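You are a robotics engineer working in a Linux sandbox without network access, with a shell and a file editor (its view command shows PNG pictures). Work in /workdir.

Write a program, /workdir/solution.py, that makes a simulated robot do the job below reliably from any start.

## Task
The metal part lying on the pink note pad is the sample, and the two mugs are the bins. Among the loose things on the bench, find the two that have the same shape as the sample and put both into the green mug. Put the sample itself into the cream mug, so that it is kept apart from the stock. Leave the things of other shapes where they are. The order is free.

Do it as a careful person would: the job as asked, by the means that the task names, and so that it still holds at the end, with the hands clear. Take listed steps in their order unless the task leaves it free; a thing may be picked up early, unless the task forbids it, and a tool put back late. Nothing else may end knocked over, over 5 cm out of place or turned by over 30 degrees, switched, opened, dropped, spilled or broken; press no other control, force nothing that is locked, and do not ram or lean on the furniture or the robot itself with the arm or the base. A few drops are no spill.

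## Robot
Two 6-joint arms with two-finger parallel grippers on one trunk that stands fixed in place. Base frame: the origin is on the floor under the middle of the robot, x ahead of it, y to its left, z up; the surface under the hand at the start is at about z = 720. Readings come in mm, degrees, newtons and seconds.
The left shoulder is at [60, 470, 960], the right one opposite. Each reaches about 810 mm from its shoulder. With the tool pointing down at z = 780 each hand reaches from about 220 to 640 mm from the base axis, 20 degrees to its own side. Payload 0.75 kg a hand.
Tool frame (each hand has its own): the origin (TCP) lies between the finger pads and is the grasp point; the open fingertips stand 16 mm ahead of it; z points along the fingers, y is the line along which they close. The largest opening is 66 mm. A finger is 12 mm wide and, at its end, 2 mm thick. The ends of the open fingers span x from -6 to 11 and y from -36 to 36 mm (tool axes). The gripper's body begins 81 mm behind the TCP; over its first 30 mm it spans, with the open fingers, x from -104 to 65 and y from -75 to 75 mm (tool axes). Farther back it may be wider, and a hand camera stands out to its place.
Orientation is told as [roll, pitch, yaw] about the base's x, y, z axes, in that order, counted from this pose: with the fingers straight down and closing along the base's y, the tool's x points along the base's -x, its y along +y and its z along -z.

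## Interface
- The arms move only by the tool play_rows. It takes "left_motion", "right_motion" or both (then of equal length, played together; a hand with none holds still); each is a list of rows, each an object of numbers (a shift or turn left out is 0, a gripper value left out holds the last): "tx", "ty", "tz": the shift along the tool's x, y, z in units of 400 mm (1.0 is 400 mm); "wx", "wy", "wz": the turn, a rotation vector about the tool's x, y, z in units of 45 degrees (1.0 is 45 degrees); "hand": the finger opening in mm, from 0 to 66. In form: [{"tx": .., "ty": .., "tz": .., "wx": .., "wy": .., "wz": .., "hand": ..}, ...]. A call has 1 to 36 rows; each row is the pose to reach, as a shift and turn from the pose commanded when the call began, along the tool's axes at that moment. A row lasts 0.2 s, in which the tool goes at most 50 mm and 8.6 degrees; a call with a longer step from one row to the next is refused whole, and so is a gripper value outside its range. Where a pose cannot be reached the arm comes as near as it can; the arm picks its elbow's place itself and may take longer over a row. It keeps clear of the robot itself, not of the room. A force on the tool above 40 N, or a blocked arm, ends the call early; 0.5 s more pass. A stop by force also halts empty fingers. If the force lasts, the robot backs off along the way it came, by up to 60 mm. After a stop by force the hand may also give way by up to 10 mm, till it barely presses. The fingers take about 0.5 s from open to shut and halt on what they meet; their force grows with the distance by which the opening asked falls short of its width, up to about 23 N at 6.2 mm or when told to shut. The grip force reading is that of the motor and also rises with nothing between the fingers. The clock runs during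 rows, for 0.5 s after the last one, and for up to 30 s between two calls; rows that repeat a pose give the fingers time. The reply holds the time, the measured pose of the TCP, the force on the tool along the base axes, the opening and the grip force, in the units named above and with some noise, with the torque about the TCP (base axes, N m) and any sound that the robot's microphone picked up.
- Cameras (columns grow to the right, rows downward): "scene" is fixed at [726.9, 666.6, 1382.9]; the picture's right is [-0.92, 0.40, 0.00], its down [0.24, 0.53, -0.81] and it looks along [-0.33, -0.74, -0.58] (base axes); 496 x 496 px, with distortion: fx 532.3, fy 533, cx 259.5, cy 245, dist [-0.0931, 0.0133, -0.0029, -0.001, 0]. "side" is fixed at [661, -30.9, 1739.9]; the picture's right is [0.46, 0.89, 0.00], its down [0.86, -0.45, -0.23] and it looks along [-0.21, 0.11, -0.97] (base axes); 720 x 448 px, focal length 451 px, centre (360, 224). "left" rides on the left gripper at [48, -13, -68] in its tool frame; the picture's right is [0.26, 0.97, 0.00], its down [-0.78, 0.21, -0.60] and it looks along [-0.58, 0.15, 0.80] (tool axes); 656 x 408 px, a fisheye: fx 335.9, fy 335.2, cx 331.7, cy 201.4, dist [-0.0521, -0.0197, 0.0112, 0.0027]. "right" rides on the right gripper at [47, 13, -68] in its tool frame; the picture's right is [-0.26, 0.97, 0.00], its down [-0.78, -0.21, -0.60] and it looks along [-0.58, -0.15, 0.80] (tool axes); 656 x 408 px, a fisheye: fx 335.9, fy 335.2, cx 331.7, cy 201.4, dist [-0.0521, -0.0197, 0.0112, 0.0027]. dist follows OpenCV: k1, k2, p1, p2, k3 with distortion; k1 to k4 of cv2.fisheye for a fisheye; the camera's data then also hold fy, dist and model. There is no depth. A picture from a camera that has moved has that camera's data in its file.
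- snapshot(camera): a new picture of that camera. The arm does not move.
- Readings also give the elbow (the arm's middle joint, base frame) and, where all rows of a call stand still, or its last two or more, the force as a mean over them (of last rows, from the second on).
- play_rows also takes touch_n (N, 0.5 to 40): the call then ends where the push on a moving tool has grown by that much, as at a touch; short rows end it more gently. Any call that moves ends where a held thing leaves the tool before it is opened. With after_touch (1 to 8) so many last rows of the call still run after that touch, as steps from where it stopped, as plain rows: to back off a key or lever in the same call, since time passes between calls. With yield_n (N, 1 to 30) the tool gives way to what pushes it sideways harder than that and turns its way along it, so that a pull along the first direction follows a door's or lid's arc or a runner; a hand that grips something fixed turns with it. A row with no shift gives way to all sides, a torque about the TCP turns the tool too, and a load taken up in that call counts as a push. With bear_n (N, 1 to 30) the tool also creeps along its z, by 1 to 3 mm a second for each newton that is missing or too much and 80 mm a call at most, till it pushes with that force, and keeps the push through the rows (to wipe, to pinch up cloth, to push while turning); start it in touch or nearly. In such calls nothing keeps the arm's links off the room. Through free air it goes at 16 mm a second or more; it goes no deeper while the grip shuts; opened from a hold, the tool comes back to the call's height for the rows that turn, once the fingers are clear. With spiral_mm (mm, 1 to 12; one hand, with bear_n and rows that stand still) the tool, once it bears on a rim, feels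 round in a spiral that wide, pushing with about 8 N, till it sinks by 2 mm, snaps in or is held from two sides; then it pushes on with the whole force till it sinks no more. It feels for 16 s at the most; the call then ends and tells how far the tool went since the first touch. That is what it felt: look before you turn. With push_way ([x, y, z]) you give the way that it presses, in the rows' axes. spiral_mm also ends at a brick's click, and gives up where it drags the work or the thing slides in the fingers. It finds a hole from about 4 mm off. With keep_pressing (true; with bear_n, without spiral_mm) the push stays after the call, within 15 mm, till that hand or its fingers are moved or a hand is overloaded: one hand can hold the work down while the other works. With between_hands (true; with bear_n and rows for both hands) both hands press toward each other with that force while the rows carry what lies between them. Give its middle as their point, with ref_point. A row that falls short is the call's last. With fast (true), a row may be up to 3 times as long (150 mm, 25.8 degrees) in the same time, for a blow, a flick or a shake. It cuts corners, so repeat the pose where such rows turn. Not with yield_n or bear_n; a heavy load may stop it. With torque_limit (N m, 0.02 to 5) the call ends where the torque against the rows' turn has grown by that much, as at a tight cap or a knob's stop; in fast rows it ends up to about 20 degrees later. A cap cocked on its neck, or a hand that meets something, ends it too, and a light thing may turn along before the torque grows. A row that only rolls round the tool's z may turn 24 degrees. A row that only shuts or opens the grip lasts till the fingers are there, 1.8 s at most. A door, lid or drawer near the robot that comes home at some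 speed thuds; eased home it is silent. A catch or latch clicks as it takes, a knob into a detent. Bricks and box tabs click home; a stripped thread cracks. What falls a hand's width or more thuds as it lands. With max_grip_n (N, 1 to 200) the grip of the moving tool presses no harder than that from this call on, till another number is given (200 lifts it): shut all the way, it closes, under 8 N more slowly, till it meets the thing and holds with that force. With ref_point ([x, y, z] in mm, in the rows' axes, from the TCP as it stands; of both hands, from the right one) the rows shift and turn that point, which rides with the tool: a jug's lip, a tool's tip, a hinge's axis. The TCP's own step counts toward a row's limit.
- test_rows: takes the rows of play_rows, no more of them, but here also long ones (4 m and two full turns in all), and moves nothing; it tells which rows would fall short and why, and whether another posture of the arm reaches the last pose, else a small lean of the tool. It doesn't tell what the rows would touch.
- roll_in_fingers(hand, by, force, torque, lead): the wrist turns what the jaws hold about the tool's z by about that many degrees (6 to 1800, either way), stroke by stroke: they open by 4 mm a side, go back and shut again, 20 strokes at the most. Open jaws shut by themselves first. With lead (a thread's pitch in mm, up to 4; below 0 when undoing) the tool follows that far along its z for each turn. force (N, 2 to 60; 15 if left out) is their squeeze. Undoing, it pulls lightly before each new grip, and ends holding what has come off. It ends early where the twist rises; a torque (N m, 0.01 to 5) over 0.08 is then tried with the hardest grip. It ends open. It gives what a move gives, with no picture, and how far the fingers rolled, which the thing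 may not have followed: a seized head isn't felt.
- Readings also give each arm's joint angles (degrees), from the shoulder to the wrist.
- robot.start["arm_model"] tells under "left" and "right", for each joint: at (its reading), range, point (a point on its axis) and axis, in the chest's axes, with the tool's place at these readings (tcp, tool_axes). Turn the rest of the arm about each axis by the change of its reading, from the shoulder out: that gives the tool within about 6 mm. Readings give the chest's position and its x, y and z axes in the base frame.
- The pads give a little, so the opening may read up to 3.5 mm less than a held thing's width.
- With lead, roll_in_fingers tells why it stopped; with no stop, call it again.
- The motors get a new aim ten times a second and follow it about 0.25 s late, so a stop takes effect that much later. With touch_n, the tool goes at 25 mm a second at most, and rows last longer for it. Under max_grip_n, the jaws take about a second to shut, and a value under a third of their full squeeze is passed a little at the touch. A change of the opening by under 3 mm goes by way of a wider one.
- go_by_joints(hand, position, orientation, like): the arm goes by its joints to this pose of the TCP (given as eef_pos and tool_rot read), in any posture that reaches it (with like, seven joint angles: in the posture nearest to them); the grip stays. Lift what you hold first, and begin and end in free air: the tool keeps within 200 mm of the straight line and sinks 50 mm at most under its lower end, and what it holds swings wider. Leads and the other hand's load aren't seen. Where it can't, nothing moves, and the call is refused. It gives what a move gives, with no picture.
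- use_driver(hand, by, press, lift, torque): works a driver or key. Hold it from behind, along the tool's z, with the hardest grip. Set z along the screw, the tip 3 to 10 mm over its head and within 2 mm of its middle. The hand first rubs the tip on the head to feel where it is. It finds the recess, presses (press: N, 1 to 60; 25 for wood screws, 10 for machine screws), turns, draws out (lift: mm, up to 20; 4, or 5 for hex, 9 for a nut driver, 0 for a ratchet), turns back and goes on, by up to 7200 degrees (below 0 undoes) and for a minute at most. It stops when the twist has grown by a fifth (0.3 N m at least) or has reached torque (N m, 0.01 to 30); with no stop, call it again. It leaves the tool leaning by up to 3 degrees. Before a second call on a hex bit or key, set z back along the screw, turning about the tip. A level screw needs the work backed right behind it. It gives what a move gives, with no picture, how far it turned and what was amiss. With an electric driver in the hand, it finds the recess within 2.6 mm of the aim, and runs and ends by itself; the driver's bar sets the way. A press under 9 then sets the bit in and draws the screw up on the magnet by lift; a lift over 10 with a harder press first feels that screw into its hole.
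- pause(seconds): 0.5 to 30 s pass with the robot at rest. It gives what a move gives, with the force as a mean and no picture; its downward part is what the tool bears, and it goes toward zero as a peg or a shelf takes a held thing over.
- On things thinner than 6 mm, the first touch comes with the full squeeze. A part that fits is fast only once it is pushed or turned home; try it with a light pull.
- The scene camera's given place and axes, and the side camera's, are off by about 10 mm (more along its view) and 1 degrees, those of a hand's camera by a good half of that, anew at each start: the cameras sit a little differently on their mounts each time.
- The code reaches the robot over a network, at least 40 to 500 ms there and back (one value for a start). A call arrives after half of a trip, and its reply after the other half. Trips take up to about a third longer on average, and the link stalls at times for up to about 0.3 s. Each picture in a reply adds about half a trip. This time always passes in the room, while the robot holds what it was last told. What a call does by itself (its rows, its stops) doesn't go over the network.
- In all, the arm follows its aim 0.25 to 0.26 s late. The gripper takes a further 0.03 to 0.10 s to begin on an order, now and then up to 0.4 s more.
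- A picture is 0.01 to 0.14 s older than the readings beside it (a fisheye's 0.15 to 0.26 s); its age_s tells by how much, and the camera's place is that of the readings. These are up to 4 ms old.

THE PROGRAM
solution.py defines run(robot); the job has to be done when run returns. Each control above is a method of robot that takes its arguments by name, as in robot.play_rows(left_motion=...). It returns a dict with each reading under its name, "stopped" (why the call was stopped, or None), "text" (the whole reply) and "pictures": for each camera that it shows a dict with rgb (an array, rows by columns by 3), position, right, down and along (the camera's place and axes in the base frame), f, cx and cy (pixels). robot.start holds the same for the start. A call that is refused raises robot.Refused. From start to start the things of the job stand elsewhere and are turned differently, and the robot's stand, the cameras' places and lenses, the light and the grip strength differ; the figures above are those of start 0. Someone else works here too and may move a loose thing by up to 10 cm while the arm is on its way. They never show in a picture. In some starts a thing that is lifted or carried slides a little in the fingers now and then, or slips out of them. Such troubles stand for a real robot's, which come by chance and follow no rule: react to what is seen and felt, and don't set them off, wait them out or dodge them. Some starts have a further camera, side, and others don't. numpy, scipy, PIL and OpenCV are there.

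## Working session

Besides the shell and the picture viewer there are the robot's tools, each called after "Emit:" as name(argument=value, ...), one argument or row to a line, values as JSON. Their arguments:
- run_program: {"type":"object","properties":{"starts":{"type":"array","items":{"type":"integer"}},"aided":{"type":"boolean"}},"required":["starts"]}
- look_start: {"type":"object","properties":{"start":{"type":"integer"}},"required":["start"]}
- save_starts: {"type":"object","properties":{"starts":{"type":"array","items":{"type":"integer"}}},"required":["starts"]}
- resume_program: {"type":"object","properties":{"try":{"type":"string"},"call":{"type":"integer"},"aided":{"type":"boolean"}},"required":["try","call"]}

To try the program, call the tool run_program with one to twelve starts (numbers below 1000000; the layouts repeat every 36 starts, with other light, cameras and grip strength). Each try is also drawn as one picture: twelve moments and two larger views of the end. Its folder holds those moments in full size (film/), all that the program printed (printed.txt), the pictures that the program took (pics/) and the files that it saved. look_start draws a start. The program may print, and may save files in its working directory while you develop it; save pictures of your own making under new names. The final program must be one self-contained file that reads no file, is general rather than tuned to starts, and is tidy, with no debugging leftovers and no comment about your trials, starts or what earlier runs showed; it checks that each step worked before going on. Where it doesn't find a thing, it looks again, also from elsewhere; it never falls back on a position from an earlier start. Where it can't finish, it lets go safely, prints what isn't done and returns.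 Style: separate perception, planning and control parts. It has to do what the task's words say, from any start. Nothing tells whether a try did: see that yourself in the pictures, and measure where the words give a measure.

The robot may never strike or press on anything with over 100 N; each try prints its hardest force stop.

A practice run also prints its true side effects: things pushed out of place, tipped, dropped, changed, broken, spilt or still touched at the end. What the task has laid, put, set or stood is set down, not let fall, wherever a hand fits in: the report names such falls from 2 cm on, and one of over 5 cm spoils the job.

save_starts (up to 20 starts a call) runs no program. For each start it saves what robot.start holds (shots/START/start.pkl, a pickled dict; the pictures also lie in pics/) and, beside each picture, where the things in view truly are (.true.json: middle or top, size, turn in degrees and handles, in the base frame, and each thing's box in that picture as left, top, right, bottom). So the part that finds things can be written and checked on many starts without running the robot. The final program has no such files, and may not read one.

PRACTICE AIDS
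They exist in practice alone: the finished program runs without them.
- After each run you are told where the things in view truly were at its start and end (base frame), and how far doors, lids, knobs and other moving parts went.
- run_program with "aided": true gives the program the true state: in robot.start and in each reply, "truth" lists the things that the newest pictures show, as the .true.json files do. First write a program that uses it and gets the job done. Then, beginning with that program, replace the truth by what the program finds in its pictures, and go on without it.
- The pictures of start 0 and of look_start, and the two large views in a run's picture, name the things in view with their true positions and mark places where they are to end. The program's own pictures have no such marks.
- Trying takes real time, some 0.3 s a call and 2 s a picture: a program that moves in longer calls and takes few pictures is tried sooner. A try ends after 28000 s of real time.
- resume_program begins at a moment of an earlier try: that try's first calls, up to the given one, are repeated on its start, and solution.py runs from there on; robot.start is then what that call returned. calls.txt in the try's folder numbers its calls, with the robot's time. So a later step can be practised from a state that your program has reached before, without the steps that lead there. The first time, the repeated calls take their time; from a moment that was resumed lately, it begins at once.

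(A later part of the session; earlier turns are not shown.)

Emit:
run_program(
  starts=[1143,1144,1145,1146,1147,1148,1149,1150],
)

```text
start 1143: the program ran to its end; ended at 383 s after 263 calls; force stops 0; side effects: none; picture: runs/056_start1143/film.png
truly, at the start (base frame, mm): teaspoon middle [315.0, 268.0, 727.0], turned 4.0 degrees; mug middle [502.0, 139.0, 767.0], turned -83.0 degrees; teaspoon middle [238.0, 47.0, 727.0], turned -55.0 degrees; teaspoon middle [395.0, -120.0, 736.0], turned -90.0 degrees; mug middle [551.0, -63.0, 767.0], turned 148.0 degrees; usb stick middle [245.0, -70.0, 724.0], turned -90.0 degrees; pencil middle [260.0, 200.0, 724.0], turned -5.0 degrees; sticky notes middle [395.0, -120.0, 725.0], turned -90.0 degrees; room key middle [315.0, 120.0, 721.0], turned -90.0 degrees; marker pen middle [300.0, 390.0, 729.0], turned -10.0 degrees; front left coiled white cable wide plug middle [606.0, 289.0, 735.0], turned 36.0 degrees; coiled ivory cable small plug middle [618.0, 204.0, 732.0], turned -163.0 degrees
truly, at the end (base frame, mm): teaspoon middle [502.0, 138.0, 789.0], turned 125.0 degrees; mug middle [502.0, 139.0, 767.0], turned -83.0 degrees; teaspoon middle [522.0, 156.0, 791.0], turned -178.0 degrees; teaspoon middle [577.0, -54.0, 791.0], turned -119.0 degrees; mug middle [551.0, -63.0, 767.0], turned 148.0 degrees; marker pen middle [300.0, 390.0, 729.0], turned -10.0 degrees; right white pillow middle [630.0, -556.0, 794.0]
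truly, parts that move: right lamp switch turns from -7 (shut) to 7 (open) degrees: 7 at the start, 7 to 7 on the way, 7 at the end; left lamp switch turns from -7 (shut) to 7 (open) degrees: -7 at the start, -7 to -7 on the way, -7 at the end
Setback: the first matching spoon is no longer under the hand.
Done: the sample into the cream mug.
Done: the first matching spoon into the green mug.
Done: the second matching spoon into the green mug.

start 1144: the program ran to its end; ended at 335 s after 214 calls; force stops 0; side effects: none; picture: runs/056_start1144/film.png
truly, at the start (base frame, mm): teaspoon middle [424.0, 245.0, 727.0], turned -39.0 degrees; mug middle [489.0, 122.0, 767.0], turned -7.0 degrees; teaspoon middle [244.0, 38.0, 727.0], turned -107.0 degrees; teaspoon middle [395.0, -170.0, 736.0], turned -90.0 degrees; mug middle [430.0, 20.0, 767.0], turned 179.0 degrees; sticky notes middle [395.0, -170.0, 725.0], turned -90.0 degrees; usb stick middle [245.0, -120.0, 724.0], turned -90.0 degrees; room key middle [315.0, 70.0, 721.0], turned -90.0 degrees; pencil middle [260.0, 150.0, 724.0], turned -5.0 degrees; marker pen middle [300.0, 340.0, 729.0], turned -10.0 degrees
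truly, at the end (base frame, mm): teaspoon middle [485.0, 117.0, 788.0], turned 168.0 degrees; mug middle [489.0, 122.0, 767.0], turned -7.0 degrees; teaspoon middle [492.0, 122.0, 791.0], turned 176.0 degrees; teaspoon middle [451.0, 41.0, 791.0], turned -105.0 degrees; mug middle [430.0, 20.0, 767.0], turned 179.0 degrees; marker pen middle [300.0, 340.0, 729.0], turned -10.0 degrees
truly, parts that move: right lamp switch turns from -7 (shut) to 7 (open) degrees: 7 at the start, 7 to 7 on the way, 7 at the end; left lamp switch turns from -7 (shut) to 7 (open) degrees: -7 at the start, -7 to -7 on the way, -7 at the end
Done: the sample into the cream mug.
Done: the first matching spoon into the green mug.
Done: the second matching spoon into the green mug.

start 1145: the program ran to its end; ended at 332 s after 207 calls; force stops 0; side effects: none; picture: runs/056_start1145/film.png
truly, at the start (base frame, mm): teaspoon middle [288.0, 141.0, 727.0], turned -163.0 degrees; mug middle [560.0, 120.0, 767.0], turned -26.0 degrees; teaspoon middle [339.0, -106.0, 727.0], turned -108.0 degrees; teaspoon middle [495.0, -270.0, 736.0], turned -90.0 degrees; mug middle [700.0, -164.0, 767.0], turned 116.0 degrees; pencil middle [360.0, 50.0, 724.0], turned -5.0 degrees; marker pen middle [400.0, 240.0, 729.0], turned -10.0 degrees; room key middle [415.0, -30.0, 721.0], turned -90.0 degrees; usb stick middle [345.0, -220.0, 724.0], turned -90.0 degrees; sticky notes middle [495.0, -270.0, 725.0], turned -90.0 degrees
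truly, at the end (base frame, mm): teaspoon middle [560.0, 121.0, 788.0], turned 167.0 degrees; mug middle [560.0, 120.0, 767.0], turned -26.0 degrees; teaspoon middle [568.0, 126.0, 792.0], turned -171.0 degrees; teaspoon middle [725.0, -164.0, 792.0], turned -148.0 degrees; mug middle [700.0, -164.0, 767.0], turned 116.0 degrees; marker pen middle [400.0, 240.0, 729.0], turned -10.0 degrees; usb stick middle [345.0, -220.0, 724.0], turned -90.0 degrees; sticky notes middle [496.0, -269.0, 725.0], turned -90.0 degrees
truly, parts that move: left bench drawer slides from 0 (shut) to 360 (open) mm: 0 at the start, 0 to 0 on the way, 0 at the end; right bench drawer slides from 0 (shut) to 360 (open) mm: 0 at the start, 0 to 0 on the way, 0 at the end; right lamp switch turns from -7 (shut) to 7 (open) degrees: 7 at the start, 7 to 7 on the way, 7 at the end; left lamp switch turns from -7 (shut) to 7 (open) degrees: -7 at the start, -7 to -7 on the way, -7 at the end; fan speed dial turns from 0 (shut) to 240 (open) degrees: 0 at the start, 0 to 0 on the way, 0 at the end
Done: the sample into the cream mug.
Done: the first matching spoon into the green mug.
Done: the second matching spoon into the green mug.

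start 1146: the program ran to its end; ended at 338 s after 246 calls; force stops 0; side effects: none; picture: runs/056_start1146/film.png
truly, at the start (base frame, mm): teaspoon middle [322.0, 203.0, 727.0], turned 176.0 degrees; mug middle [525.0, 163.0, 767.0], turned -135.0 degrees; teaspoon middle [281.0, -41.0, 727.0], turned -148.0 degrees; teaspoon middle [445.0, -220.0, 736.0], turned -90.0 degrees; mug middle [581.0, -169.0, 767.0], turned 18.0 degrees; sticky notes middle [445.0, -220.0, 725.0], turned -90.0 degrees; usb stick middle [295.0, -170.0, 724.0], turned -90.0 degrees; pencil middle [310.0, 100.0, 724.0], turned -5.0 degrees; marker pen middle [350.0, 290.0, 729.0], turned -10.0 degrees; room key middle [365.0, 20.0, 721.0], turned -90.0 degrees
truly, at the end (base frame, mm): teaspoon middle [559.0, 184.0, 791.0], turned -149.0 degrees; mug middle [525.0, 163.0, 767.0], turned -135.0 degrees; teaspoon middle [555.0, 177.0, 788.0], turned -174.0 degrees; teaspoon middle [580.0, -160.0, 791.0], turned -134.0 degrees; mug middle [581.0, -169.0, 767.0], turned 18.0 degrees; marker pen middle [350.0, 290.0, 729.0], turned -10.0 degrees
truly, parts that move: left bench drawer slides from 0 (shut) to 360 (open) mm: 0 at the start, 0 to 0 on the way, 0 at the end; right bench drawer slides from 0 (shut) to 360 (open) mm: 0 at the start, 0 to 0 on the way, 0 at the end
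Setback: the right arm stopped: stopped (right hand): the held thing left the tool; the commanded pose is now the measured one.
Setback: the left arm stopped: stopped in row 7 (left hand): the held thing left the tool; the commanded pose is now the measured one.
Done: the sample into the cream mug.
Done: the first matching spoon into the green mug.
Done: the second matching spoon into the green mug.

start 1147: the program ran to its end; ended at 364 s after 253 calls; force stops 0; side effects: none; picture: runs/056_start1147/film.png
truly, at the start (base frame, mm): teaspoon middle [333.0, 300.0, 727.0], turned 175.0 degrees; mug middle [545.0, 206.0, 767.0], turned 33.0 degrees; teaspoon middle [362.0, 36.0, 727.0], turned -11.0 degrees; teaspoon middle [445.0, -120.0, 736.0], turned -90.0 degrees; mug middle [597.0, -20.0, 767.0], turned -27.0 degrees; usb stick middle [295.0, -70.0, 724.0], turned -90.0 degrees; sticky notes middle [445.0, -120.0, 725.0], turned -90.0 degrees; room key middle [365.0, 120.0, 721.0], turned -90.0 degrees; pencil middle [310.0, 200.0, 724.0], turned -5.0 degrees; marker pen middle [350.0, 390.0, 729.0], turned -10.0 degrees
truly, at the end (base frame, mm): teaspoon middle [549.0, 195.0, 789.0], turned 161.0 degrees; mug middle [545.0, 206.0, 767.0], turned 33.0 degrees; teaspoon middle [544.0, 179.0, 791.0], turned 136.0 degrees; teaspoon middle [594.0, 6.0, 791.0], turned -134.0 degrees; mug middle [597.0, -20.0, 767.0], turned -27.0 degrees; marker pen middle [350.0, 390.0, 729.0], turned -10.0 degrees; pencil middle [310.0, 200.0, 724.0], turned -5.0 degrees
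truly, parts that move: right bench drawer slides from 0 (shut) to 360 (open) mm: 0 at the start, 0 to 0 on the way, 0 at the end
Setback: the first matching spoon is no longer under the hand.
Setback: the left fingers stand 0.0 mm apart, which is no spoon's handle.
While recovering: the left arm stopped: stopped in row 2 (left hand): the held thing left the tool; the commanded pose is now the measured one.
Done: the sample into the cream mug.
Done: the first matching spoon into the green mug.
Done: the second matching spoon into the green mug.

start 1148: the program ran to its end; ended at 301 s after 205 calls; force stops 0; side effects: none; picture: runs/056_start1148/film.png
truly, at the start (base frame, mm): teaspoon middle [448.0, 172.0, 727.0], turned 89.0 degrees; mug middle [536.0, 122.0, 767.0], turned 84.0 degrees; teaspoon middle [273.0, -32.0, 727.0], turned 100.0 degrees; teaspoon middle [445.0, -220.0, 736.0], turned -90.0 degrees; mug middle [607.0, -89.0, 767.0], turned 131.0 degrees; marker pen middle [350.0, 290.0, 729.0], turned -10.0 degrees; pencil middle [310.0, 100.0, 724.0], turned -5.0 degrees; usb stick middle [295.0, -170.0, 724.0], turned -90.0 degrees; sticky notes middle [445.0, -220.0, 725.0], turned -90.0 degrees; room key middle [365.0, 20.0, 721.0], turned -90.0 degrees; front left coiled white cable wide plug middle [656.0, 189.0, 735.0], turned 36.0 degrees; front left coiled white cable small plug middle [680.0, 211.0, 734.0], turned 56.0 degrees; coiled ivory cable small plug middle [668.0, 104.0, 732.0], turned -163.0 degrees; front left coiled white cable middle [676.0, 188.0, 727.0]; coiled ivory cable middle [687.0, 126.0, 727.0]; coiled ivory cable wide plug middle [708.0, 121.0, 735.0], turned -150.0 degrees
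truly, at the end (base frame, mm): teaspoon middle [543.0, 94.0, 785.0], turned 89.0 degrees; mug middle [536.0, 122.0, 767.0], turned 84.0 degrees; teaspoon middle [512.0, 94.0, 792.0], turned 28.0 degrees; teaspoon middle [630.0, -84.0, 791.0], turned -125.0 degrees; mug middle [607.0, -89.0, 767.0], turned 131.0 degrees; marker pen middle [350.0, 290.0, 729.0], turned -10.0 degrees
truly, parts that move: left bench drawer slides from 0 (shut) to 360 (open) mm: 0 at the start, 0 to 0 on the way, 0 at the end; right bench drawer slides from 0 (shut) to 360 (open) mm: 0 at the start, 0 to 0 on the way, 0 at the end; right lamp switch turns from -7 (shut) to 7 (open) degrees: 7 at the start, 7 to 7 on the way, 7 at the end
Done: the sample into the cream mug.
Done: the first matching spoon into the green mug.
Done: the second matching spoon into the green mug.

start 1149: the program ran to its end; ended at 301 s after 217 calls; force stops 0; side effects: none; picture: runs/056_start1149/film.png
truly, at the start (base frame, mm): teaspoon middle [322.0, 209.0, 727.0], turned 7.0 degrees; mug middle [449.0, 89.0, 767.0], turned 167.0 degrees; teaspoon middle [397.0, -47.0, 727.0], turned 7.0 degrees; teaspoon middle [395.0, -220.0, 736.0], turned -90.0 degrees; mug middle [574.0, -152.0, 767.0], turned -157.0 degrees; pencil middle [260.0, 100.0, 724.0], turned -5.0 degrees; room key middle [315.0, 20.0, 721.0], turned -90.0 degrees; marker pen middle [300.0, 290.0, 729.0], turned -10.0 degrees; usb stick middle [245.0, -170.0, 724.0], turned -90.0 degrees; sticky notes middle [395.0, -220.0, 725.0], turned -90.0 degrees; front left coiled white cable wide plug middle [606.0, 189.0, 735.0], turned 36.0 degrees; coiled ivory cable small plug middle [618.0, 104.0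, 732.0], turned -163.0 degrees; front left coiled white cable middle [626.0, 188.0, 727.0]; front left coiled white cable small plug middle [630.0, 211.0, 734.0], turned 56.0 degrees; coiled ivory cable middle [637.0, 126.0, 727.0]; coiled ivory cable wide plug middle [658.0, 121.0, 735.0], turned -150.0 degrees
truly, at the end (base frame, mm): teaspoon middle [475.0, 64.0, 791.0], turned 119.0 degrees; mug middle [449.0, 89.0, 767.0], turned 167.0 degrees; teaspoon middle [484.0, 101.0, 792.0], turned -162.0 degrees; teaspoon middle [603.0, -127.0, 790.0], turned -127.0 degrees; mug middle [574.0, -152.0, 767.0], turned -157.0 degrees; marker pen middle [300.0, 290.0, 729.0], turned -10.0 degrees; sticky notes middle [402.0, -219.0, 725.0], turned -91.0 degrees
truly, parts that move: right lamp switch turns from -7 (shut) to 7 (open) degrees: 7 at the start, 7 to 7 on the way, 7 at the end; left lamp switch turns from -7 (shut) to 7 (open) degrees: -7 at the start, -7 to -7 on the way, -7 at the end
Done: the sample into the cream mug.
Done: the first matching spoon into the green mug.
Done: the second matching spoon into the green mug.

start 1150: the program ran to its end; ended at 424 s after 280 calls; force stops 0; side effects: none; picture: runs/056_start1150/film.png
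truly, at the start (base frame, mm): teaspoon middle [386.0, 218.0, 727.0], turned -176.0 degrees; mug middle [403.0, -16.0, 767.0], turned -3.0 degrees; teaspoon middle [203.0, 31.0, 727.0], turned 0.0 degrees; teaspoon middle [395.0, -220.0, 736.0], turned -90.0 degrees; mug middle [560.0, -68.0, 767.0], turned 85.0 degrees; pencil middle [260.0, 100.0, 724.0], turned -5.0 degrees; room key middle [315.0, 20.0, 721.0], turned -90.0 degrees; marker pen middle [300.0, 290.0, 729.0], turned -10.0 degrees; usb stick middle [245.0, -170.0, 724.0], turned -90.0 degrees; front left coiled white cable wide plug middle [606.0, 189.0, 735.0], turned 36.0 degrees; coiled ivory cable small plug middle [618.0, 104.0, 732.0], turned -163.0 degrees; sticky notes middle [395.0, -220.0, 725.0], turned -90.0 degrees; coiled ivory cable middle [637.0, 126.0, 727.0]; front left coiled white cable middle [626.0, 188.0, 727.0]; front left coiled white cable small plug middle [630.0, 211.0, 734.0], turned 56.0 degrees; coiled ivory cable wide plug middle [658.0, 121.0, 735.0], turned -150.0 degrees
truly, at the end (base frame, mm): teaspoon middle [408.0, -17.0, 791.0], turned -173.0 degrees; mug middle [403.0, -16.0, 767.0], turned -3.0 degrees; teaspoon middle [397.0, -3.0, 788.0], turned -138.0 degrees; teaspoon middle [574.0, -69.0, 792.0], turned -140.0 degrees; mug middle [560.0, -68.0, 767.0], turned 85.0 degrees; marker pen middle [300.0, 290.0, 729.0], turned -10.0 degrees; sticky notes middle [412.0, -217.0, 725.0], turned -92.0 degrees
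truly, parts that move: right lamp switch turns from -7 (shut) to 7 (open) degrees: 7 at the start, 7 to 7 on the way, 7 at the end; left lamp switch turns from -7 (shut) to 7 (open) degrees: -7 at the start, -7 to -7 on the way, -7 at the end
Setback: the right arm stopped: stopped in row 7 (right hand): the held thing left the tool; the commanded pose is now the measured one.
Setback: the first matching spoon is no longer under the hand.
Done: the sample into the cream mug.
Done: the first matching spoon into the green mug.
Done: the second matching spoon into the green mug.
```

View /workdir/runs/056_start1146/film.png

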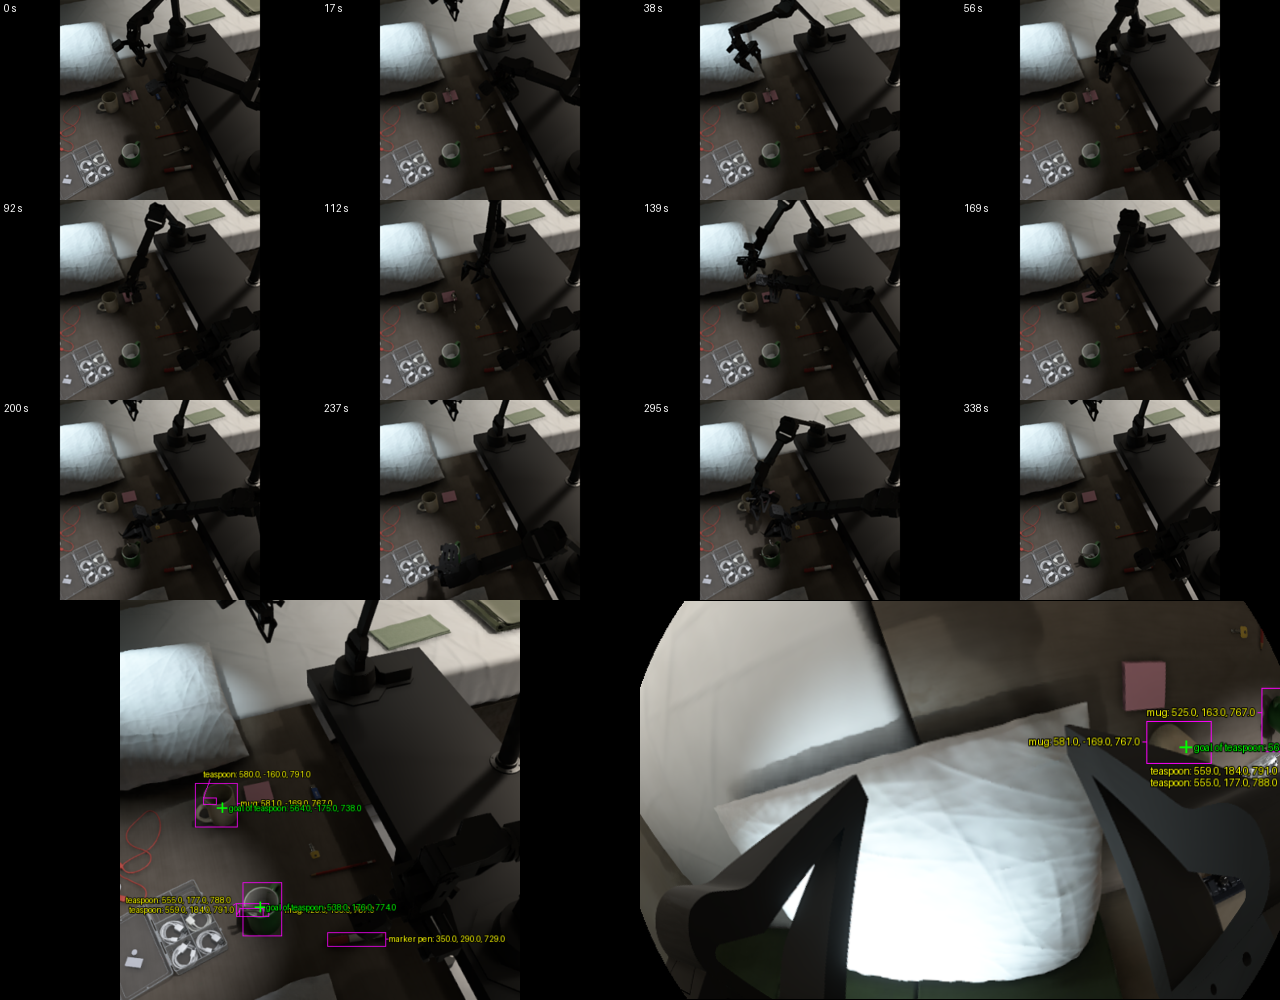

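View /workdir/runs/056_start1149/film.png

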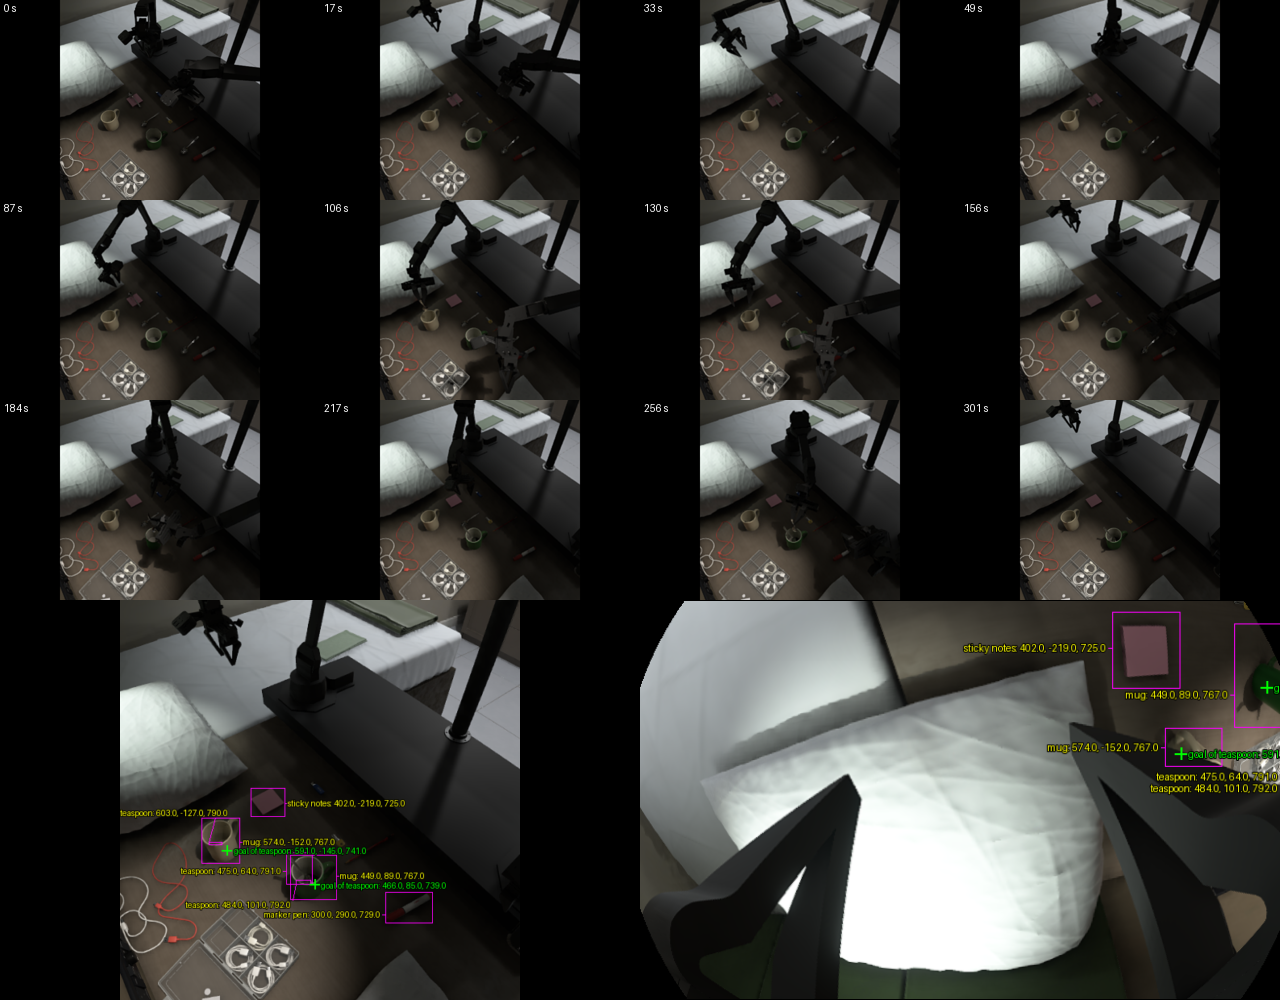

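Emit:
run_program(
  starts=[1151,1152,1153,1154,1155,1156,1157,1158,1159,1160],
)

```text
start 1151: the program ran to its end; ended at 360 s after 245 calls; force stops 0; side effects: none; picture: runs/057_start1151/film.png
truly, at the start (base frame, mm): teaspoon middle [285.0, 160.0, 727.0], turned -81.0 degrees; mug middle [599.0, 26.0, 767.0], turned 1.0 degrees; teaspoon middle [315.0, -66.0, 727.0], turned 141.0 degrees; teaspoon middle [495.0, -270.0, 736.0], turned -90.0 degrees; mug middle [687.0, -185.0, 767.0], turned 135.0 degrees; pencil middle [360.0, 50.0, 724.0], turned -5.0 degrees; room key middle [415.0, -30.0, 721.0], turned -90.0 degrees; marker pen middle [400.0, 240.0, 729.0], turned -10.0 degrees; usb stick middle [345.0, -220.0, 724.0], turned -90.0 degrees; sticky notes middle [495.0, -270.0, 725.0], turned -90.0 degrees
truly, at the end (base frame, mm): teaspoon middle [597.0, 16.0, 789.0], turned 160.0 degrees; mug middle [599.0, 26.0, 767.0], turned 1.0 degrees; teaspoon middle [605.0, 30.0, 793.0], turned -175.0 degrees; teaspoon middle [714.0, -180.0, 791.0], turned -138.0 degrees; mug middle [687.0, -185.0, 767.0], turned 135.0 degrees; marker pen middle [400.0, 240.0, 729.0], turned -10.0 degrees; usb stick middle [345.0, -220.0, 724.0], turned -90.0 degrees; sticky notes middle [502.0, -268.0, 725.0], turned -92.0 degrees
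truly, parts that move: left bench drawer slides from 0 (shut) to 360 (open) mm: 0 at the start, 0 to 0 on the way, 0 at the end; right bench drawer slides from 0 (shut) to 360 (open) mm: 0 at the start, 0 to 0 on the way, 0 at the end; right lamp switch turns from -7 (shut) to 7 (open) degrees: 7 at the start, 7 to 7 on the way, 7 at the end; left lamp switch turns from -7 (shut) to 7 (open) degrees: -7 at the start, -7 to -7 on the way, -7 at the end; fan speed dial turns from 0 (shut) to 240 (open) degrees: 0 at the start, 0 to 0 on the way, 0 at the end
Setback: the left arm stopped: stopped (left hand): the held thing left the tool; the commanded pose is now the measured one.
Done: the sample into the cream mug.
Done: the first matching spoon into the green mug.
Done: the second matching spoon into the green mug.

start 1152: the program ran to its end; ended at 403 s after 266 calls; force stops 0; side effects: none; picture: runs/057_start1152/film.png
truly, at the start (base frame, mm): teaspoon middle [462.0, 207.0, 727.0], turned 1.0 degrees; mug middle [612.0, 229.0, 767.0], turned -75.0 degrees; teaspoon middle [316.0, -15.0, 727.0], turned -150.0 degrees; teaspoon middle [495.0, -170.0, 736.0], turned -90.0 degrees; mug middle [652.0, -118.0, 767.0], turned 48.0 degrees; pencil middle [360.0, 150.0, 724.0], turned -5.0 degrees; room key middle [415.0, 70.0, 721.0], turned -90.0 degrees; marker pen middle [400.0, 340.0, 729.0], turned -10.0 degrees; usb stick middle [345.0, -120.0, 724.0], turned -90.0 degrees; front left coiled white cable wide plug middle [706.0, 239.0, 735.0], turned 36.0 degrees; sticky notes middle [495.0, -170.0, 725.0], turned -90.0 degrees; coiled ivory cable small plug middle [718.0, 154.0, 732.0], turned -163.0 degrees; front left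 coiled white cable middle [726.0, 238.0, 727.0]; front left coiled white cable small plug middle [730.0, 261.0, 734.0], turned 56.0 degrees
truly, at the end (base frame, mm): teaspoon middle [616.0, 238.0, 785.0], turned -177.0 degrees; mug middle [612.0, 229.0, 767.0], turned -75.0 degrees; teaspoon middle [624.0, 252.0, 789.0], turned -153.0 degrees; teaspoon middle [653.0, -114.0, 791.0], turned -131.0 degrees; mug middle [652.0, -118.0, 767.0], turned 48.0 degrees; marker pen middle [400.0, 340.0, 729.0], turned -10.0 degrees
truly, parts that move: left bench drawer slides from 0 (shut) to 360 (open) mm: 0 at the start, 0 to 0 on the way, 0 at the end; right bench drawer slides from 0 (shut) to 360 (open) mm: 0 at the start, 0 to 0 on the way, 0 at the end
Setback: the first matching spoon is no longer under the hand.
Setback: the left fingers stand 1.4 mm apart, which is no spoon's handle.
Setback: the left fingers stand 1.4 mm apart, which is no spoon's handle.
Done: the sample into the cream mug.
Done: the first matching spoon into the green mug.
Done: the second matching spoon into the green mug.

start 1153: the program ran to its end; ended at 451 s after 272 calls; force stops 0; side effects: none; picture: runs/057_start1153/film.png
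truly, at the start (base frame, mm): teaspoon middle [319.0, 224.0, 727.0], turned -179.0 degrees; mug middle [547.0, 195.0, 767.0], turned -169.0 degrees; teaspoon middle [281.0, -8.0, 727.0], turned 9.0 degrees; teaspoon middle [495.0, -170.0, 736.0], turned -90.0 degrees; mug middle [632.0, -131.0, 767.0], turned 11.0 degrees; usb stick middle [345.0, -120.0, 724.0], turned -90.0 degrees; sticky notes middle [495.0, -170.0, 725.0], turned -90.0 degrees; pencil middle [360.0, 150.0, 724.0], turned -5.0 degrees; room key middle [415.0, 70.0, 721.0], turned -90.0 degrees; marker pen middle [400.0, 340.0, 729.0], turned -10.0 degrees; right bench drawer middle [444.0, -199.0, 593.0], slid to 0.0 (shut 0.0, open 360.0)
truly, at the end (base frame, mm): teaspoon middle [587.0, 192.0, 791.0], turned 169.0 degrees; mug middle [547.0, 195.0, 767.0], turned -169.0 degrees; teaspoon middle [579.0, 186.0, 789.0], turned 155.0 degrees; teaspoon middle [623.0, -115.0, 790.0], turned -122.0 degrees; mug middle [632.0, -131.0, 767.0], turned 11.0 degrees; marker pen middle [400.0, 340.0, 729.0], turned -10.0 degrees
truly, parts that move: right bench drawer slides from 0 (shut) to 360 (open) mm: 0 at the start, 0 to 0 on the way, 0 at the end; left bench drawer slides from 0 (shut) to 360 (open) mm: 0 at the start, 0 to 0 on the way, 0 at the end
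Setback: the left fingers stand 0.0 mm apart, which is no spoon's handle.
While recovering: the left arm stopped: stopped in row 1 (left hand): the held thing left the tool; the commanded pose is now the measured one.
Setback: the left arm stopped: stopped (left hand): the held thing left the tool; the commanded pose is now the measured one.
Done: the sample into the cream mug.
Done: the first matching spoon into the green mug.
Done: the second matching spoon into the green mug.

start 1154: the program ran to its end; ended at 441 s after 276 calls; force stops 0; side effects: none; picture: runs/057_start1154/film.png
truly, at the start (base frame, mm): teaspoon middle [279.0, 206.0, 727.0], turned 178.0 degrees; mug middle [438.0, 264.0, 767.0], turned 81.0 degrees; teaspoon middle [218.0, 79.0, 727.0], turned 6.0 degrees; teaspoon middle [395.0, -170.0, 736.0], turned -90.0 degrees; mug middle [537.0, -116.0, 767.0], turned 45.0 degrees; usb stick middle [245.0, -120.0, 724.0], turned -90.0 degrees; sticky notes middle [395.0, -170.0, 725.0], turned -90.0 degrees; pencil middle [260.0, 150.0, 724.0], turned -5.0 degrees; marker pen middle [300.0, 340.0, 729.0], turned -10.0 degrees; room key middle [315.0, 70.0, 721.0], turned -90.0 degrees; front left coiled white cable wide plug middle [606.0, 239.0, 735.0], turned 36.0 degrees; coiled ivory cable small plug middle [618.0, 154.0, 732.0], turned -163.0 degrees; front left coiled white cable small plug middle [630.0, 261.0, 734.0], turned 56.0 degrees; front left coiled white cable middle [626.0, 238.0, 727.0]; coiled ivory cable middle [637.0, 176.0, 727.0]; coiled ivory cable wide plug middle [658.0, 171.0, 735.0], turned -150.0 degrees
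truly, at the end (base frame, mm): teaspoon middle [457.0, 246.0, 791.0], turned 167.0 degrees; mug middle [438.0, 264.0, 767.0], turned 81.0 degrees; teaspoon middle [447.0, 235.0, 786.0], turned -179.0 degrees; teaspoon middle [586.0, -49.0, 790.0], turned -124.0 degrees; mug middle [586.0, -53.0, 767.0], turned 50.0 degrees; marker pen middle [300.0, 340.0, 729.0], turned -10.0 degrees; right white pillow middle [630.0, -606.0, 794.0]
truly, parts that move: right lamp switch turns from -7 (shut) to 7 (open) degrees: 7 at the start, 7 to 7 on the way, 7 at the end; left lamp switch turns from -7 (shut) to 7 (open) degrees: -7 at the start, -7 to -7 on the way, -7 at the end
Setback: the right fingers stand 0.0 mm apart, which is no spoon's handle.
While recovering: the right arm stopped: stopped in row 2 (right hand): the held thing left the tool; the commanded pose is now the measured one.
Done: the sample into the cream mug.
Done: the first matching spoon into the green mug.
Done: the second matching spoon into the green mug.

start 1155: the program ran to its end; ended at 440 s after 242 calls; force stops 0; side effects: none; picture: runs/057_start1155/film.png
truly, at the start (base frame, mm): teaspoon middle [319.0, 167.0, 727.0], turned -20.0 degrees; mug middle [507.0, 95.0, 767.0], turned 68.0 degrees; teaspoon middle [315.0, -87.0, 727.0], turned 168.0 degrees; teaspoon middle [395.0, -220.0, 736.0], turned -90.0 degrees; mug middle [511.0, -98.0, 767.0], turned 35.0 degrees; pencil middle [260.0, 100.0, 724.0], turned -5.0 degrees; room key middle [315.0, 20.0, 721.0], turned -90.0 degrees; marker pen middle [300.0, 290.0, 729.0], turned -10.0 degrees; front left coiled white cable wide plug middle [606.0, 189.0, 735.0], turned 36.0 degrees; coiled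 ivory cable small plug middle [618.0, 104.0, 732.0], turned -163.0 degrees; usb stick middle [245.0, -170.0, 724.0], turned -90.0 degrees; sticky notes middle [395.0, -220.0, 725.0], turned -90.0 degrees; front left coiled white cable middle [626.0, 188.0, 727.0]; coiled ivory cable middle [637.0, 126.0, 727.0]; front left coiled white cable small plug middle [630.0, 211.0, 734.0], turned 56.0 degrees; coiled ivory cable wide plug middle [658.0, 121.0, 735.0], turned -150.0 degrees
truly, at the end (base frame, mm): teaspoon middle [521.0, 69.0, 792.0], turned 169.0 degrees; mug middle [507.0, 95.0, 767.0], turned 68.0 degrees; teaspoon middle [514.0, 93.0, 789.0], turned -163.0 degrees; teaspoon middle [507.0, -91.0, 790.0], turned -122.0 degrees; mug middle [511.0, -98.0, 767.0], turned 35.0 degrees; marker pen middle [300.0, 290.0, 729.0], turned -10.0 degrees; sticky notes middle [395.0, -220.0, 725.0], turned -90.0 degrees
truly, parts that move: right lamp switch turns from -7 (shut) to 7 (open) degrees: 7 at the start, 7 to 7 on the way, 7 at the end; left lamp switch turns from -7 (shut) to 7 (open) degrees: -7 at the start, -7 to -7 on the way, -7 at the end
Setback: the second matching spoon is no longer under the hand.
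Done: the sample into the cream mug.
Done: the first matching spoon into the green mug.
Done: the second matching spoon into the green mug.

start 1156: the program ran to its end; ended at 348 s after 232 calls; force stops 0; side effects: none; picture: runs/057_start1156/film.png
truly, at the start (base frame, mm): teaspoon middle [319.0, 225.0, 727.0], turned 72.0 degrees; mug middle [600.0, 111.0, 767.0], turned -67.0 degrees; teaspoon middle [470.0, -75.0, 727.0], turned 6.0 degrees; teaspoon middle [545.0, -220.0, 736.0], turned -90.0 degrees; mug middle [652.0, -96.0, 767.0], turned 167.0 degrees; pencil middle [410.0, 100.0, 724.0], turned -5.0 degrees; marker pen middle [450.0, 290.0, 729.0], turned -10.0 degrees; room key middle [465.0, 20.0, 721.0], turned -90.0 degrees; usb stick middle [395.0, -170.0, 724.0], turned -90.0 degrees
truly, at the end (base frame, mm): teaspoon middle [594.0, 114.0, 785.0], turned 138.0 degrees; mug middle [600.0, 111.0, 767.0], turned -67.0 degrees; teaspoon middle [608.0, 110.0, 791.0], turned 148.0 degrees; teaspoon middle [685.0, -84.0, 791.0], turned -146.0 degrees; mug middle [652.0, -96.0, 767.0], turned 167.0 degrees; marker pen middle [450.0, 290.0, 729.0], turned -10.0 degrees
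truly, parts that move: left bench drawer slides from 0 (shut) to 360 (open) mm: 0 at the start, 0 to 0 on the way, 0 at the end; right bench drawer slides from 0 (shut) to 360 (open) mm: 0 at the start, 0 to 0 on the way, 0 at the end
Done: the sample into the cream mug.
Done: the first matching spoon into the green mug.
Done: the second matching spoon into the green mug.

start 1157: the program ran to its end; ended at 288 s after 207 calls; force stops 0; side effects: none; picture: runs/057_start1157/film.png
truly, at the start (base frame, mm): teaspoon middle [459.0, 212.0, 727.0], turned -6.0 degrees; mug middle [485.0, 106.0, 767.0], turned 89.0 degrees; teaspoon middle [357.0, -36.0, 727.0], turned 179.0 degrees; teaspoon middle [445.0, -220.0, 736.0], turned -90.0 degrees; mug middle [608.0, -192.0, 767.0], turned -79.0 degrees; pencil middle [310.0, 100.0, 724.0], turned -5.0 degrees; room key middle [365.0, 20.0, 721.0], turned -90.0 degrees; marker pen middle [350.0, 290.0, 729.0], turned -10.0 degrees; sticky notes middle [445.0, -220.0, 725.0], turned -90.0 degrees; usb stick middle [295.0, -170.0, 724.0], turned -90.0 degrees; front left coiled white cable wide plug middle [656.0, 189.0, 735.0], turned 36.0 degrees; coiled ivory cable small plug middle [668.0, 104.0, 732.0], turned -163.0 degrees; coiled ivory cable middle [687.0, 126.0, 727.0]; front left coiled white cable middle [676.0, 188.0, 727.0]; front left coiled white cable small plug middle [680.0, 211.0, 734.0], turned 56.0 degrees
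truly, at the end (base frame, mm): teaspoon middle [493.0, 68.0, 790.0], turned 139.0 degrees; mug middle [485.0, 106.0, 767.0], turned 89.0 degrees; teaspoon middle [507.0, 96.0, 792.0], turned -164.0 degrees; teaspoon middle [619.0, -157.0, 791.0], turned -132.0 degrees; mug middle [608.0, -192.0, 767.0], turned -79.0 degrees; marker pen middle [350.0, 290.0, 729.0], turned -10.0 degrees
truly, parts that move: left bench drawer slides from 0 (shut) to 360 (open) mm: 0 at the start, 0 to 0 on the way, 0 at the end; right bench drawer slides from 0 (shut) to 360 (open) mm: 0 at the start, 0 to 0 on the way, 0 at the end; right lamp switch turns from -7 (shut) to 7 (open) degrees: 7 at the start, 7 to 7 on the way, 7 at the end
Done: the sample into the cream mug.
Done: the first matching spoon into the green mug.
Done: the second matching spoon into the green mug.

start 1158: the program ran to its end; ended at 361 s after 254 calls; force stops 0; side effects: none; picture: runs/057_start1158/film.png
truly, at the start (base frame, mm): teaspoon middle [329.0, 276.0, 727.0], turned 113.0 degrees; mug middle [583.0, 170.0, 767.0], turned 79.0 degrees; teaspoon middle [455.0, -98.0, 727.0], turned 171.0 degrees; teaspoon middle [545.0, -220.0, 736.0], turned -90.0 degrees; mug middle [696.0, -155.0, 767.0], turned 140.0 degrees; pencil middle [410.0, 100.0, 724.0], turned -5.0 degrees; marker pen middle [450.0, 290.0, 729.0], turned -10.0 degrees; room key middle [465.0, 20.0, 721.0], turned -90.0 degrees; usb stick middle [395.0, -170.0, 724.0], turned -90.0 degrees
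truly, at the end (base frame, mm): teaspoon middle [593.0, 138.0, 790.0], turned 134.0 degrees; mug middle [583.0, 170.0, 767.0], turned 79.0 degrees; teaspoon middle [590.0, 131.0, 792.0], turned 127.0 degrees; teaspoon middle [726.0, -151.0, 791.0], turned -148.0 degrees; mug middle [696.0, -155.0, 767.0], turned 140.0 degrees; marker pen middle [450.0, 290.0, 729.0], turned -10.0 degrees
truly, parts that move: left bench drawer slides from 0 (shut) to 360 (open) mm: 0 at the start, 0 to 0 on the way, 0 at the end; right bench drawer slides from 0 (shut) to 360 (open) mm: 0 at the start, 0 to 0 on the way, 0 at the end; right lamp switch turns from -7 (shut) to 7 (open) degrees: 7 at the start, 7 to 7 on the way, 7 at the end
Setback: the second matching spoon is no longer under the hand.
Done: the sample into the cream mug.
Done: the first matching spoon into the green mug.
Done: the second matching spoon into the green mug.

start 1159: the program ran to its end; ended at 351 s after 231 calls; force stops 0; side effects: none; picture: runs/057_start1159/film.png
truly, at the start (base frame, mm): teaspoon middle [241.0, 230.0, 727.0], turned 166.0 degrees; mug middle [482.0, 105.0, 767.0], turned -155.0 degrees; teaspoon middle [348.0, -29.0, 727.0], turned -159.0 degrees; teaspoon middle [395.0, -170.0, 736.0], turned -90.0 degrees; mug middle [578.0, -31.0, 767.0], turned 21.0 degrees; usb stick middle [245.0, -120.0, 724.0], turned -90.0 degrees; sticky notes middle [395.0, -170.0, 725.0], turned -90.0 degrees; room key middle [315.0, 70.0, 721.0], turned -90.0 degrees; pencil middle [260.0, 150.0, 724.0], turned -5.0 degrees; marker pen middle [300.0, 340.0, 729.0], turned -10.0 degrees
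truly, at the end (base frame, mm): teaspoon middle [519.0, 112.0, 790.0], turned 172.0 degrees; mug middle [482.0, 105.0, 767.0], turned -155.0 degrees; teaspoon middle [514.0, 115.0, 790.0], turned 172.0 degrees; teaspoon middle [578.0, -20.0, 792.0], turned -146.0 degrees; mug middle [578.0, -31.0, 767.0], turned 21.0 degrees; marker pen middle [300.0, 340.0, 729.0], turned -10.0 degrees; right white pillow middle [630.0, -606.0, 794.0]
truly, parts that move: fan speed dial turns from 0 (shut) to 240 (open) degrees: 0 at the start, 0 to 0 on the way, 0 at the end; right lamp switch turns from -7 (shut) to 7 (open) degrees: 7 at the start, 7 to 7 on the way, 7 at the end; left lamp switch turns from -7 (shut) to 7 (open) degrees: -7 at the start, -7 to -7 on the way, -7 at the end
Setback: the first matching spoon is no longer under the hand.
Done: the sample into the cream mug.
Done: the first matching spoon into the green mug.
Done: the second matching spoon into the green mug.

start 1160: the program ran to its end; ended at 309 s after 208 calls; force stops 0; side effects: none; picture: runs/057_start1160/film.png
truly, at the start (base frame, mm): teaspoon middle [338.0, 248.0, 727.0], turned -146.0 degrees; mug middle [463.0, 233.0, 767.0], turned -89.0 degrees; teaspoon middle [319.0, -38.0, 727.0], turned -164.0 degrees; teaspoon middle [395.0, -170.0, 736.0], turned -90.0 degrees; mug middle [566.0, -96.0, 767.0], turned -3.0 degrees; usb stick middle [245.0, -120.0, 724.0], turned -90.0 degrees; sticky notes middle [395.0, -170.0, 725.0], turned -90.0 degrees; room key middle [315.0, 70.0, 721.0], turned -90.0 degrees; pencil middle [260.0, 150.0, 724.0], turned -5.0 degrees; marker pen middle [300.0, 340.0, 729.0], turned -10.0 degrees; front left coiled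 white cable wide plug middle [606.0, 239.0, 735.0], turned 36.0 degrees; coiled ivory cable small plug middle [618.0, 154.0, 732.0], turned -163.0 degrees; front left coiled white cable small plug middle [630.0, 261.0, 734.0], turned 56.0 degrees; front left coiled white cable middle [626.0, 238.0, 727.0]; coiled ivory cable middle [637.0, 176.0, 727.0]
truly, at the end (base frame, mm): teaspoon middle [483.0, 246.0, 790.0], turned 166.0 degrees; mug middle [463.0, 233.0, 767.0], turned -89.0 degrees; teaspoon middle [478.0, 260.0, 788.0], turned -168.0 degrees; teaspoon middle [562.0, -80.0, 790.0], turned -135.0 degrees; mug middle [566.0, -96.0, 767.0], turned -3.0 degrees; marker pen middle [300.0, 340.0, 729.0], turned -10.0 degrees
truly, parts that move: right lamp switch turns from -7 (shut) to 7 (open) degrees: 7 at the start, 7 to 7 on the way, 7 at the end; left lamp switch turns from -7 (shut) to 7 (open) degrees: -7 at the start, -7 to -7 on the way, -7 at the end
Done: the sample into the cream mug.
Done: the first matching spoon into the green mug.
Done: the second matching spoon into the green mug.
```

View /workdir/runs/057_start1154/film.png

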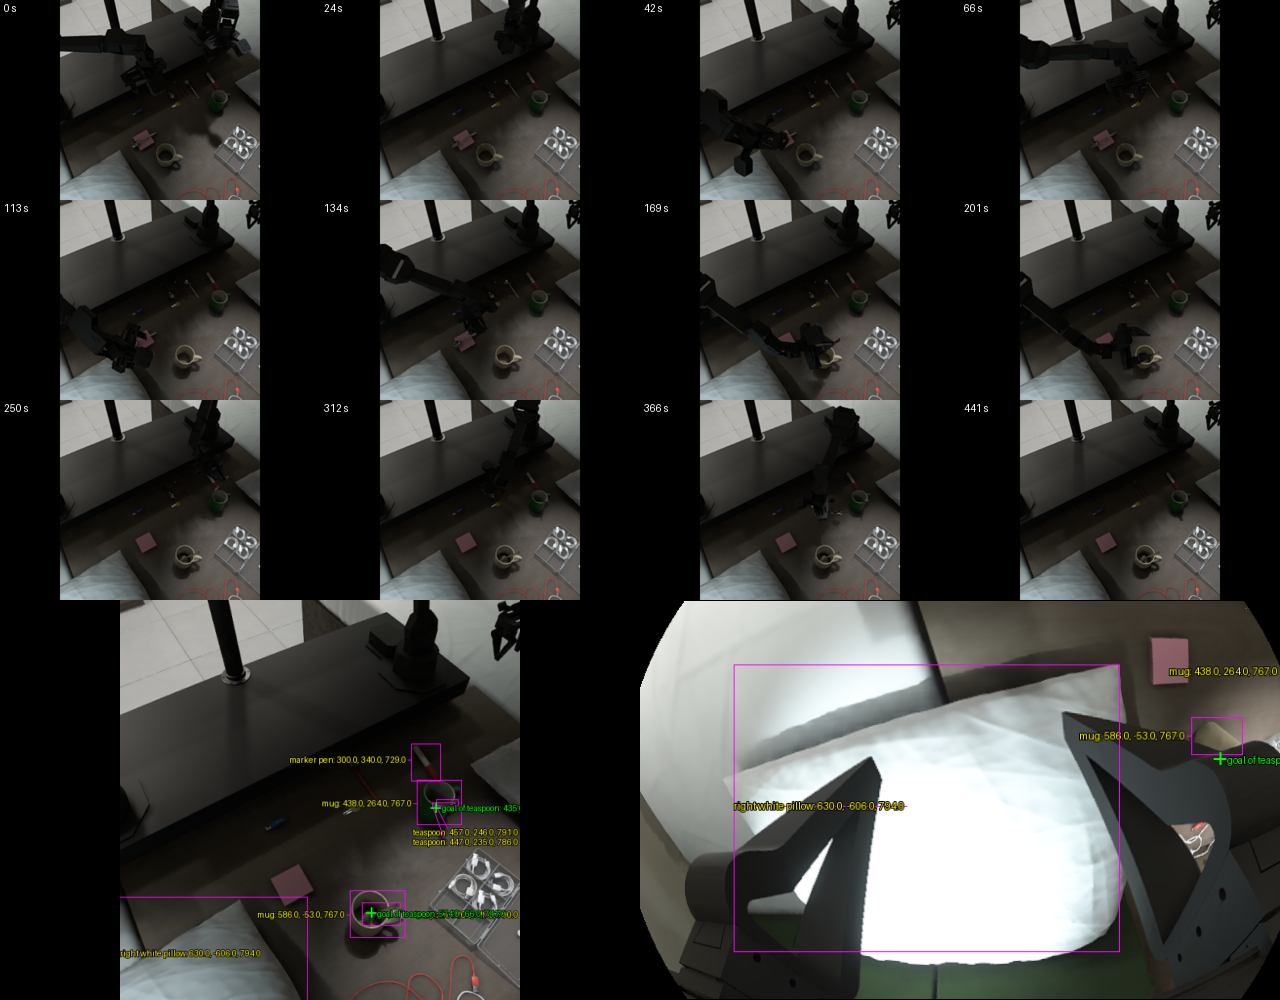

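```bash
cd /workdir && cat runs/057_start1154/printed.txt && ls runs/057_start1154 runs/057_start1154/film && ls runs/057_start1154/pics | wc -l && head -c 2500 runs/057_start1154/calls.txt
```

```text
Setback: the right fingers stand 0.0 mm apart, which is no spoon's handle.
While recovering: the right arm stopped: stopped in row 2 (right hand): the held thing left the tool; the commanded pose is now the measured one.
Done: the sample into the cream mug.
Done: the first matching spoon into the green mug.
Done: the second matching spoon into the green mug.
runs/057_start1154:
calls.txt
film
film.png
pics
printed.txt
solution.py

runs/057_start1154/film:
00_0s.png
01_24s.png
02_42s.png
03_66s.png
04_113s.png
05_134s.png
06_169s.png
07_201s.png
08_250s.png
09_312s.png
10_366s.png
11_441s.png
120
1 2.0 s go_by_joints
2 3.7 s go_by_joints
3 4.9 s pause
4 5.3 s snapshot
5 7.0 s go_by_joints
6 8.2 s pause
7 8.5 s snapshot
8 10.3 s go_by_joints
9 11.6 s pause
10 11.8 s snapshot
11 13.8 s go_by_joints
12 15.0 s pause
13 15.2 s snapshot
14 17.0 s go_by_joints
15 18.2 s pause
16 18.5 s snapshot
17 20.4 s go_by_joints
18 21.6 s pause
19 21.8 s snapshot
20 23.8 s go_by_joints
21 25.5 s go_by_joints
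22 26.8 s pause
23 27.0 s snapshot
24 29.3 s go_by_joints
25 30.6 s pause
26 30.8 s snapshot
27 32.3 s go_by_joints
28 33.5 s pause
29 33.8 s snapshot
30 35.5 s go_by_joints
31 37.0 s go_by_joints
32 38.7 s go_by_joints
33 39.9 s pause
34 40.2 s snapshot
35 41.9 s go_by_joints
36 43.2 s pause
37 43.4 s snapshot
38 45.2 s go_by_joints
39 46.5 s pause
40 46.7 s snapshot
41 48.7 s go_by_joints
42 50.0 s pause
43 50.3 s snapshot
44 52.1 s go_by_joints
45 53.3 s pause
46 53.6 s snapshot
47 55.4 s go_by_joints
48 56.7 s pause
49 56.9 s snapshot
50 58.8 s go_by_joints
51 60.6 s go_by_joints
52 61.9 s pause
53 62.1 s snapshot
54 64.5 s go_by_joints
55 65.8 s pause
56 66.0 s snapshot
57 67.5 s go_by_joints
58 68.7 s pause
59 69.0 s snapshot
60 95.4 s go_by_joints
61 96.6 s pause
62 96.9 s snapshot
63 99.0 s go_by_joints
64 100.2 s pause
65 100.4 s snapshot
66 102.7 s go_by_joints
67 104.0 s pause
68 104.2 s snapshot
69 106.2 s go_by_joints
70 107.5 s pause
71 107.8 s snapshot
72 109.8 s go_by_joints
73 111.7 s go_by_joints
74 112.9 s pause
75 113.1 s snapshot
76 115.8 s play_rows
77 117.5 s go_by_joints
78 118.7 s pause
79 119.0 s snapshot
80 120.1 s play_rows
81 122.0 s play_rows
82 124.4 s play_rows
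83 125.3 s play_rows
84 127.1 s play_rows
85 129.3 s play_rows
86 130.3 s play_rows
87 131.7 s play_rows
88 134.0 s play_rows
89 135.8 s play_rows
90 137.5 s play_rows
91 139.3 s go_by_joints
92 140.6 s pause
93 140.9 s snapshot
94 142.5 s go_by_joints
95 144.0 s go_by_joints
96 145.2 s pause
97 145.5 s snapshot
98 148.0 s play_rows
99 149.8 s go_by_joints
100 151.6 s go_by_joints
101 152.9 s pause
102 153.2 s snapshot
103 154.5 s play_rows
104 156.4 s play_rows
105 158.8 s play_rows
106 159.8 s play_rows
107 161.5 s play_rows
108 163.7 s play_rows
109 166.0 s go_by_joints
110 167.8 s go_by_joints
111 169.0 s go_by_joints
112 171.1 s go_by_joints
113 173.2 s go_by_joints
114 174.5 s pause
115 174.7 s snapshot
116 176.4 s play_rows
117 177.7 s pause
118 178.0 s snapshot
119 181.0 s go_by_joints
120 183.6 s play_rows
121 184.8 s pause
122 185.0 s snapshot
123 190.6 s play_rows
```

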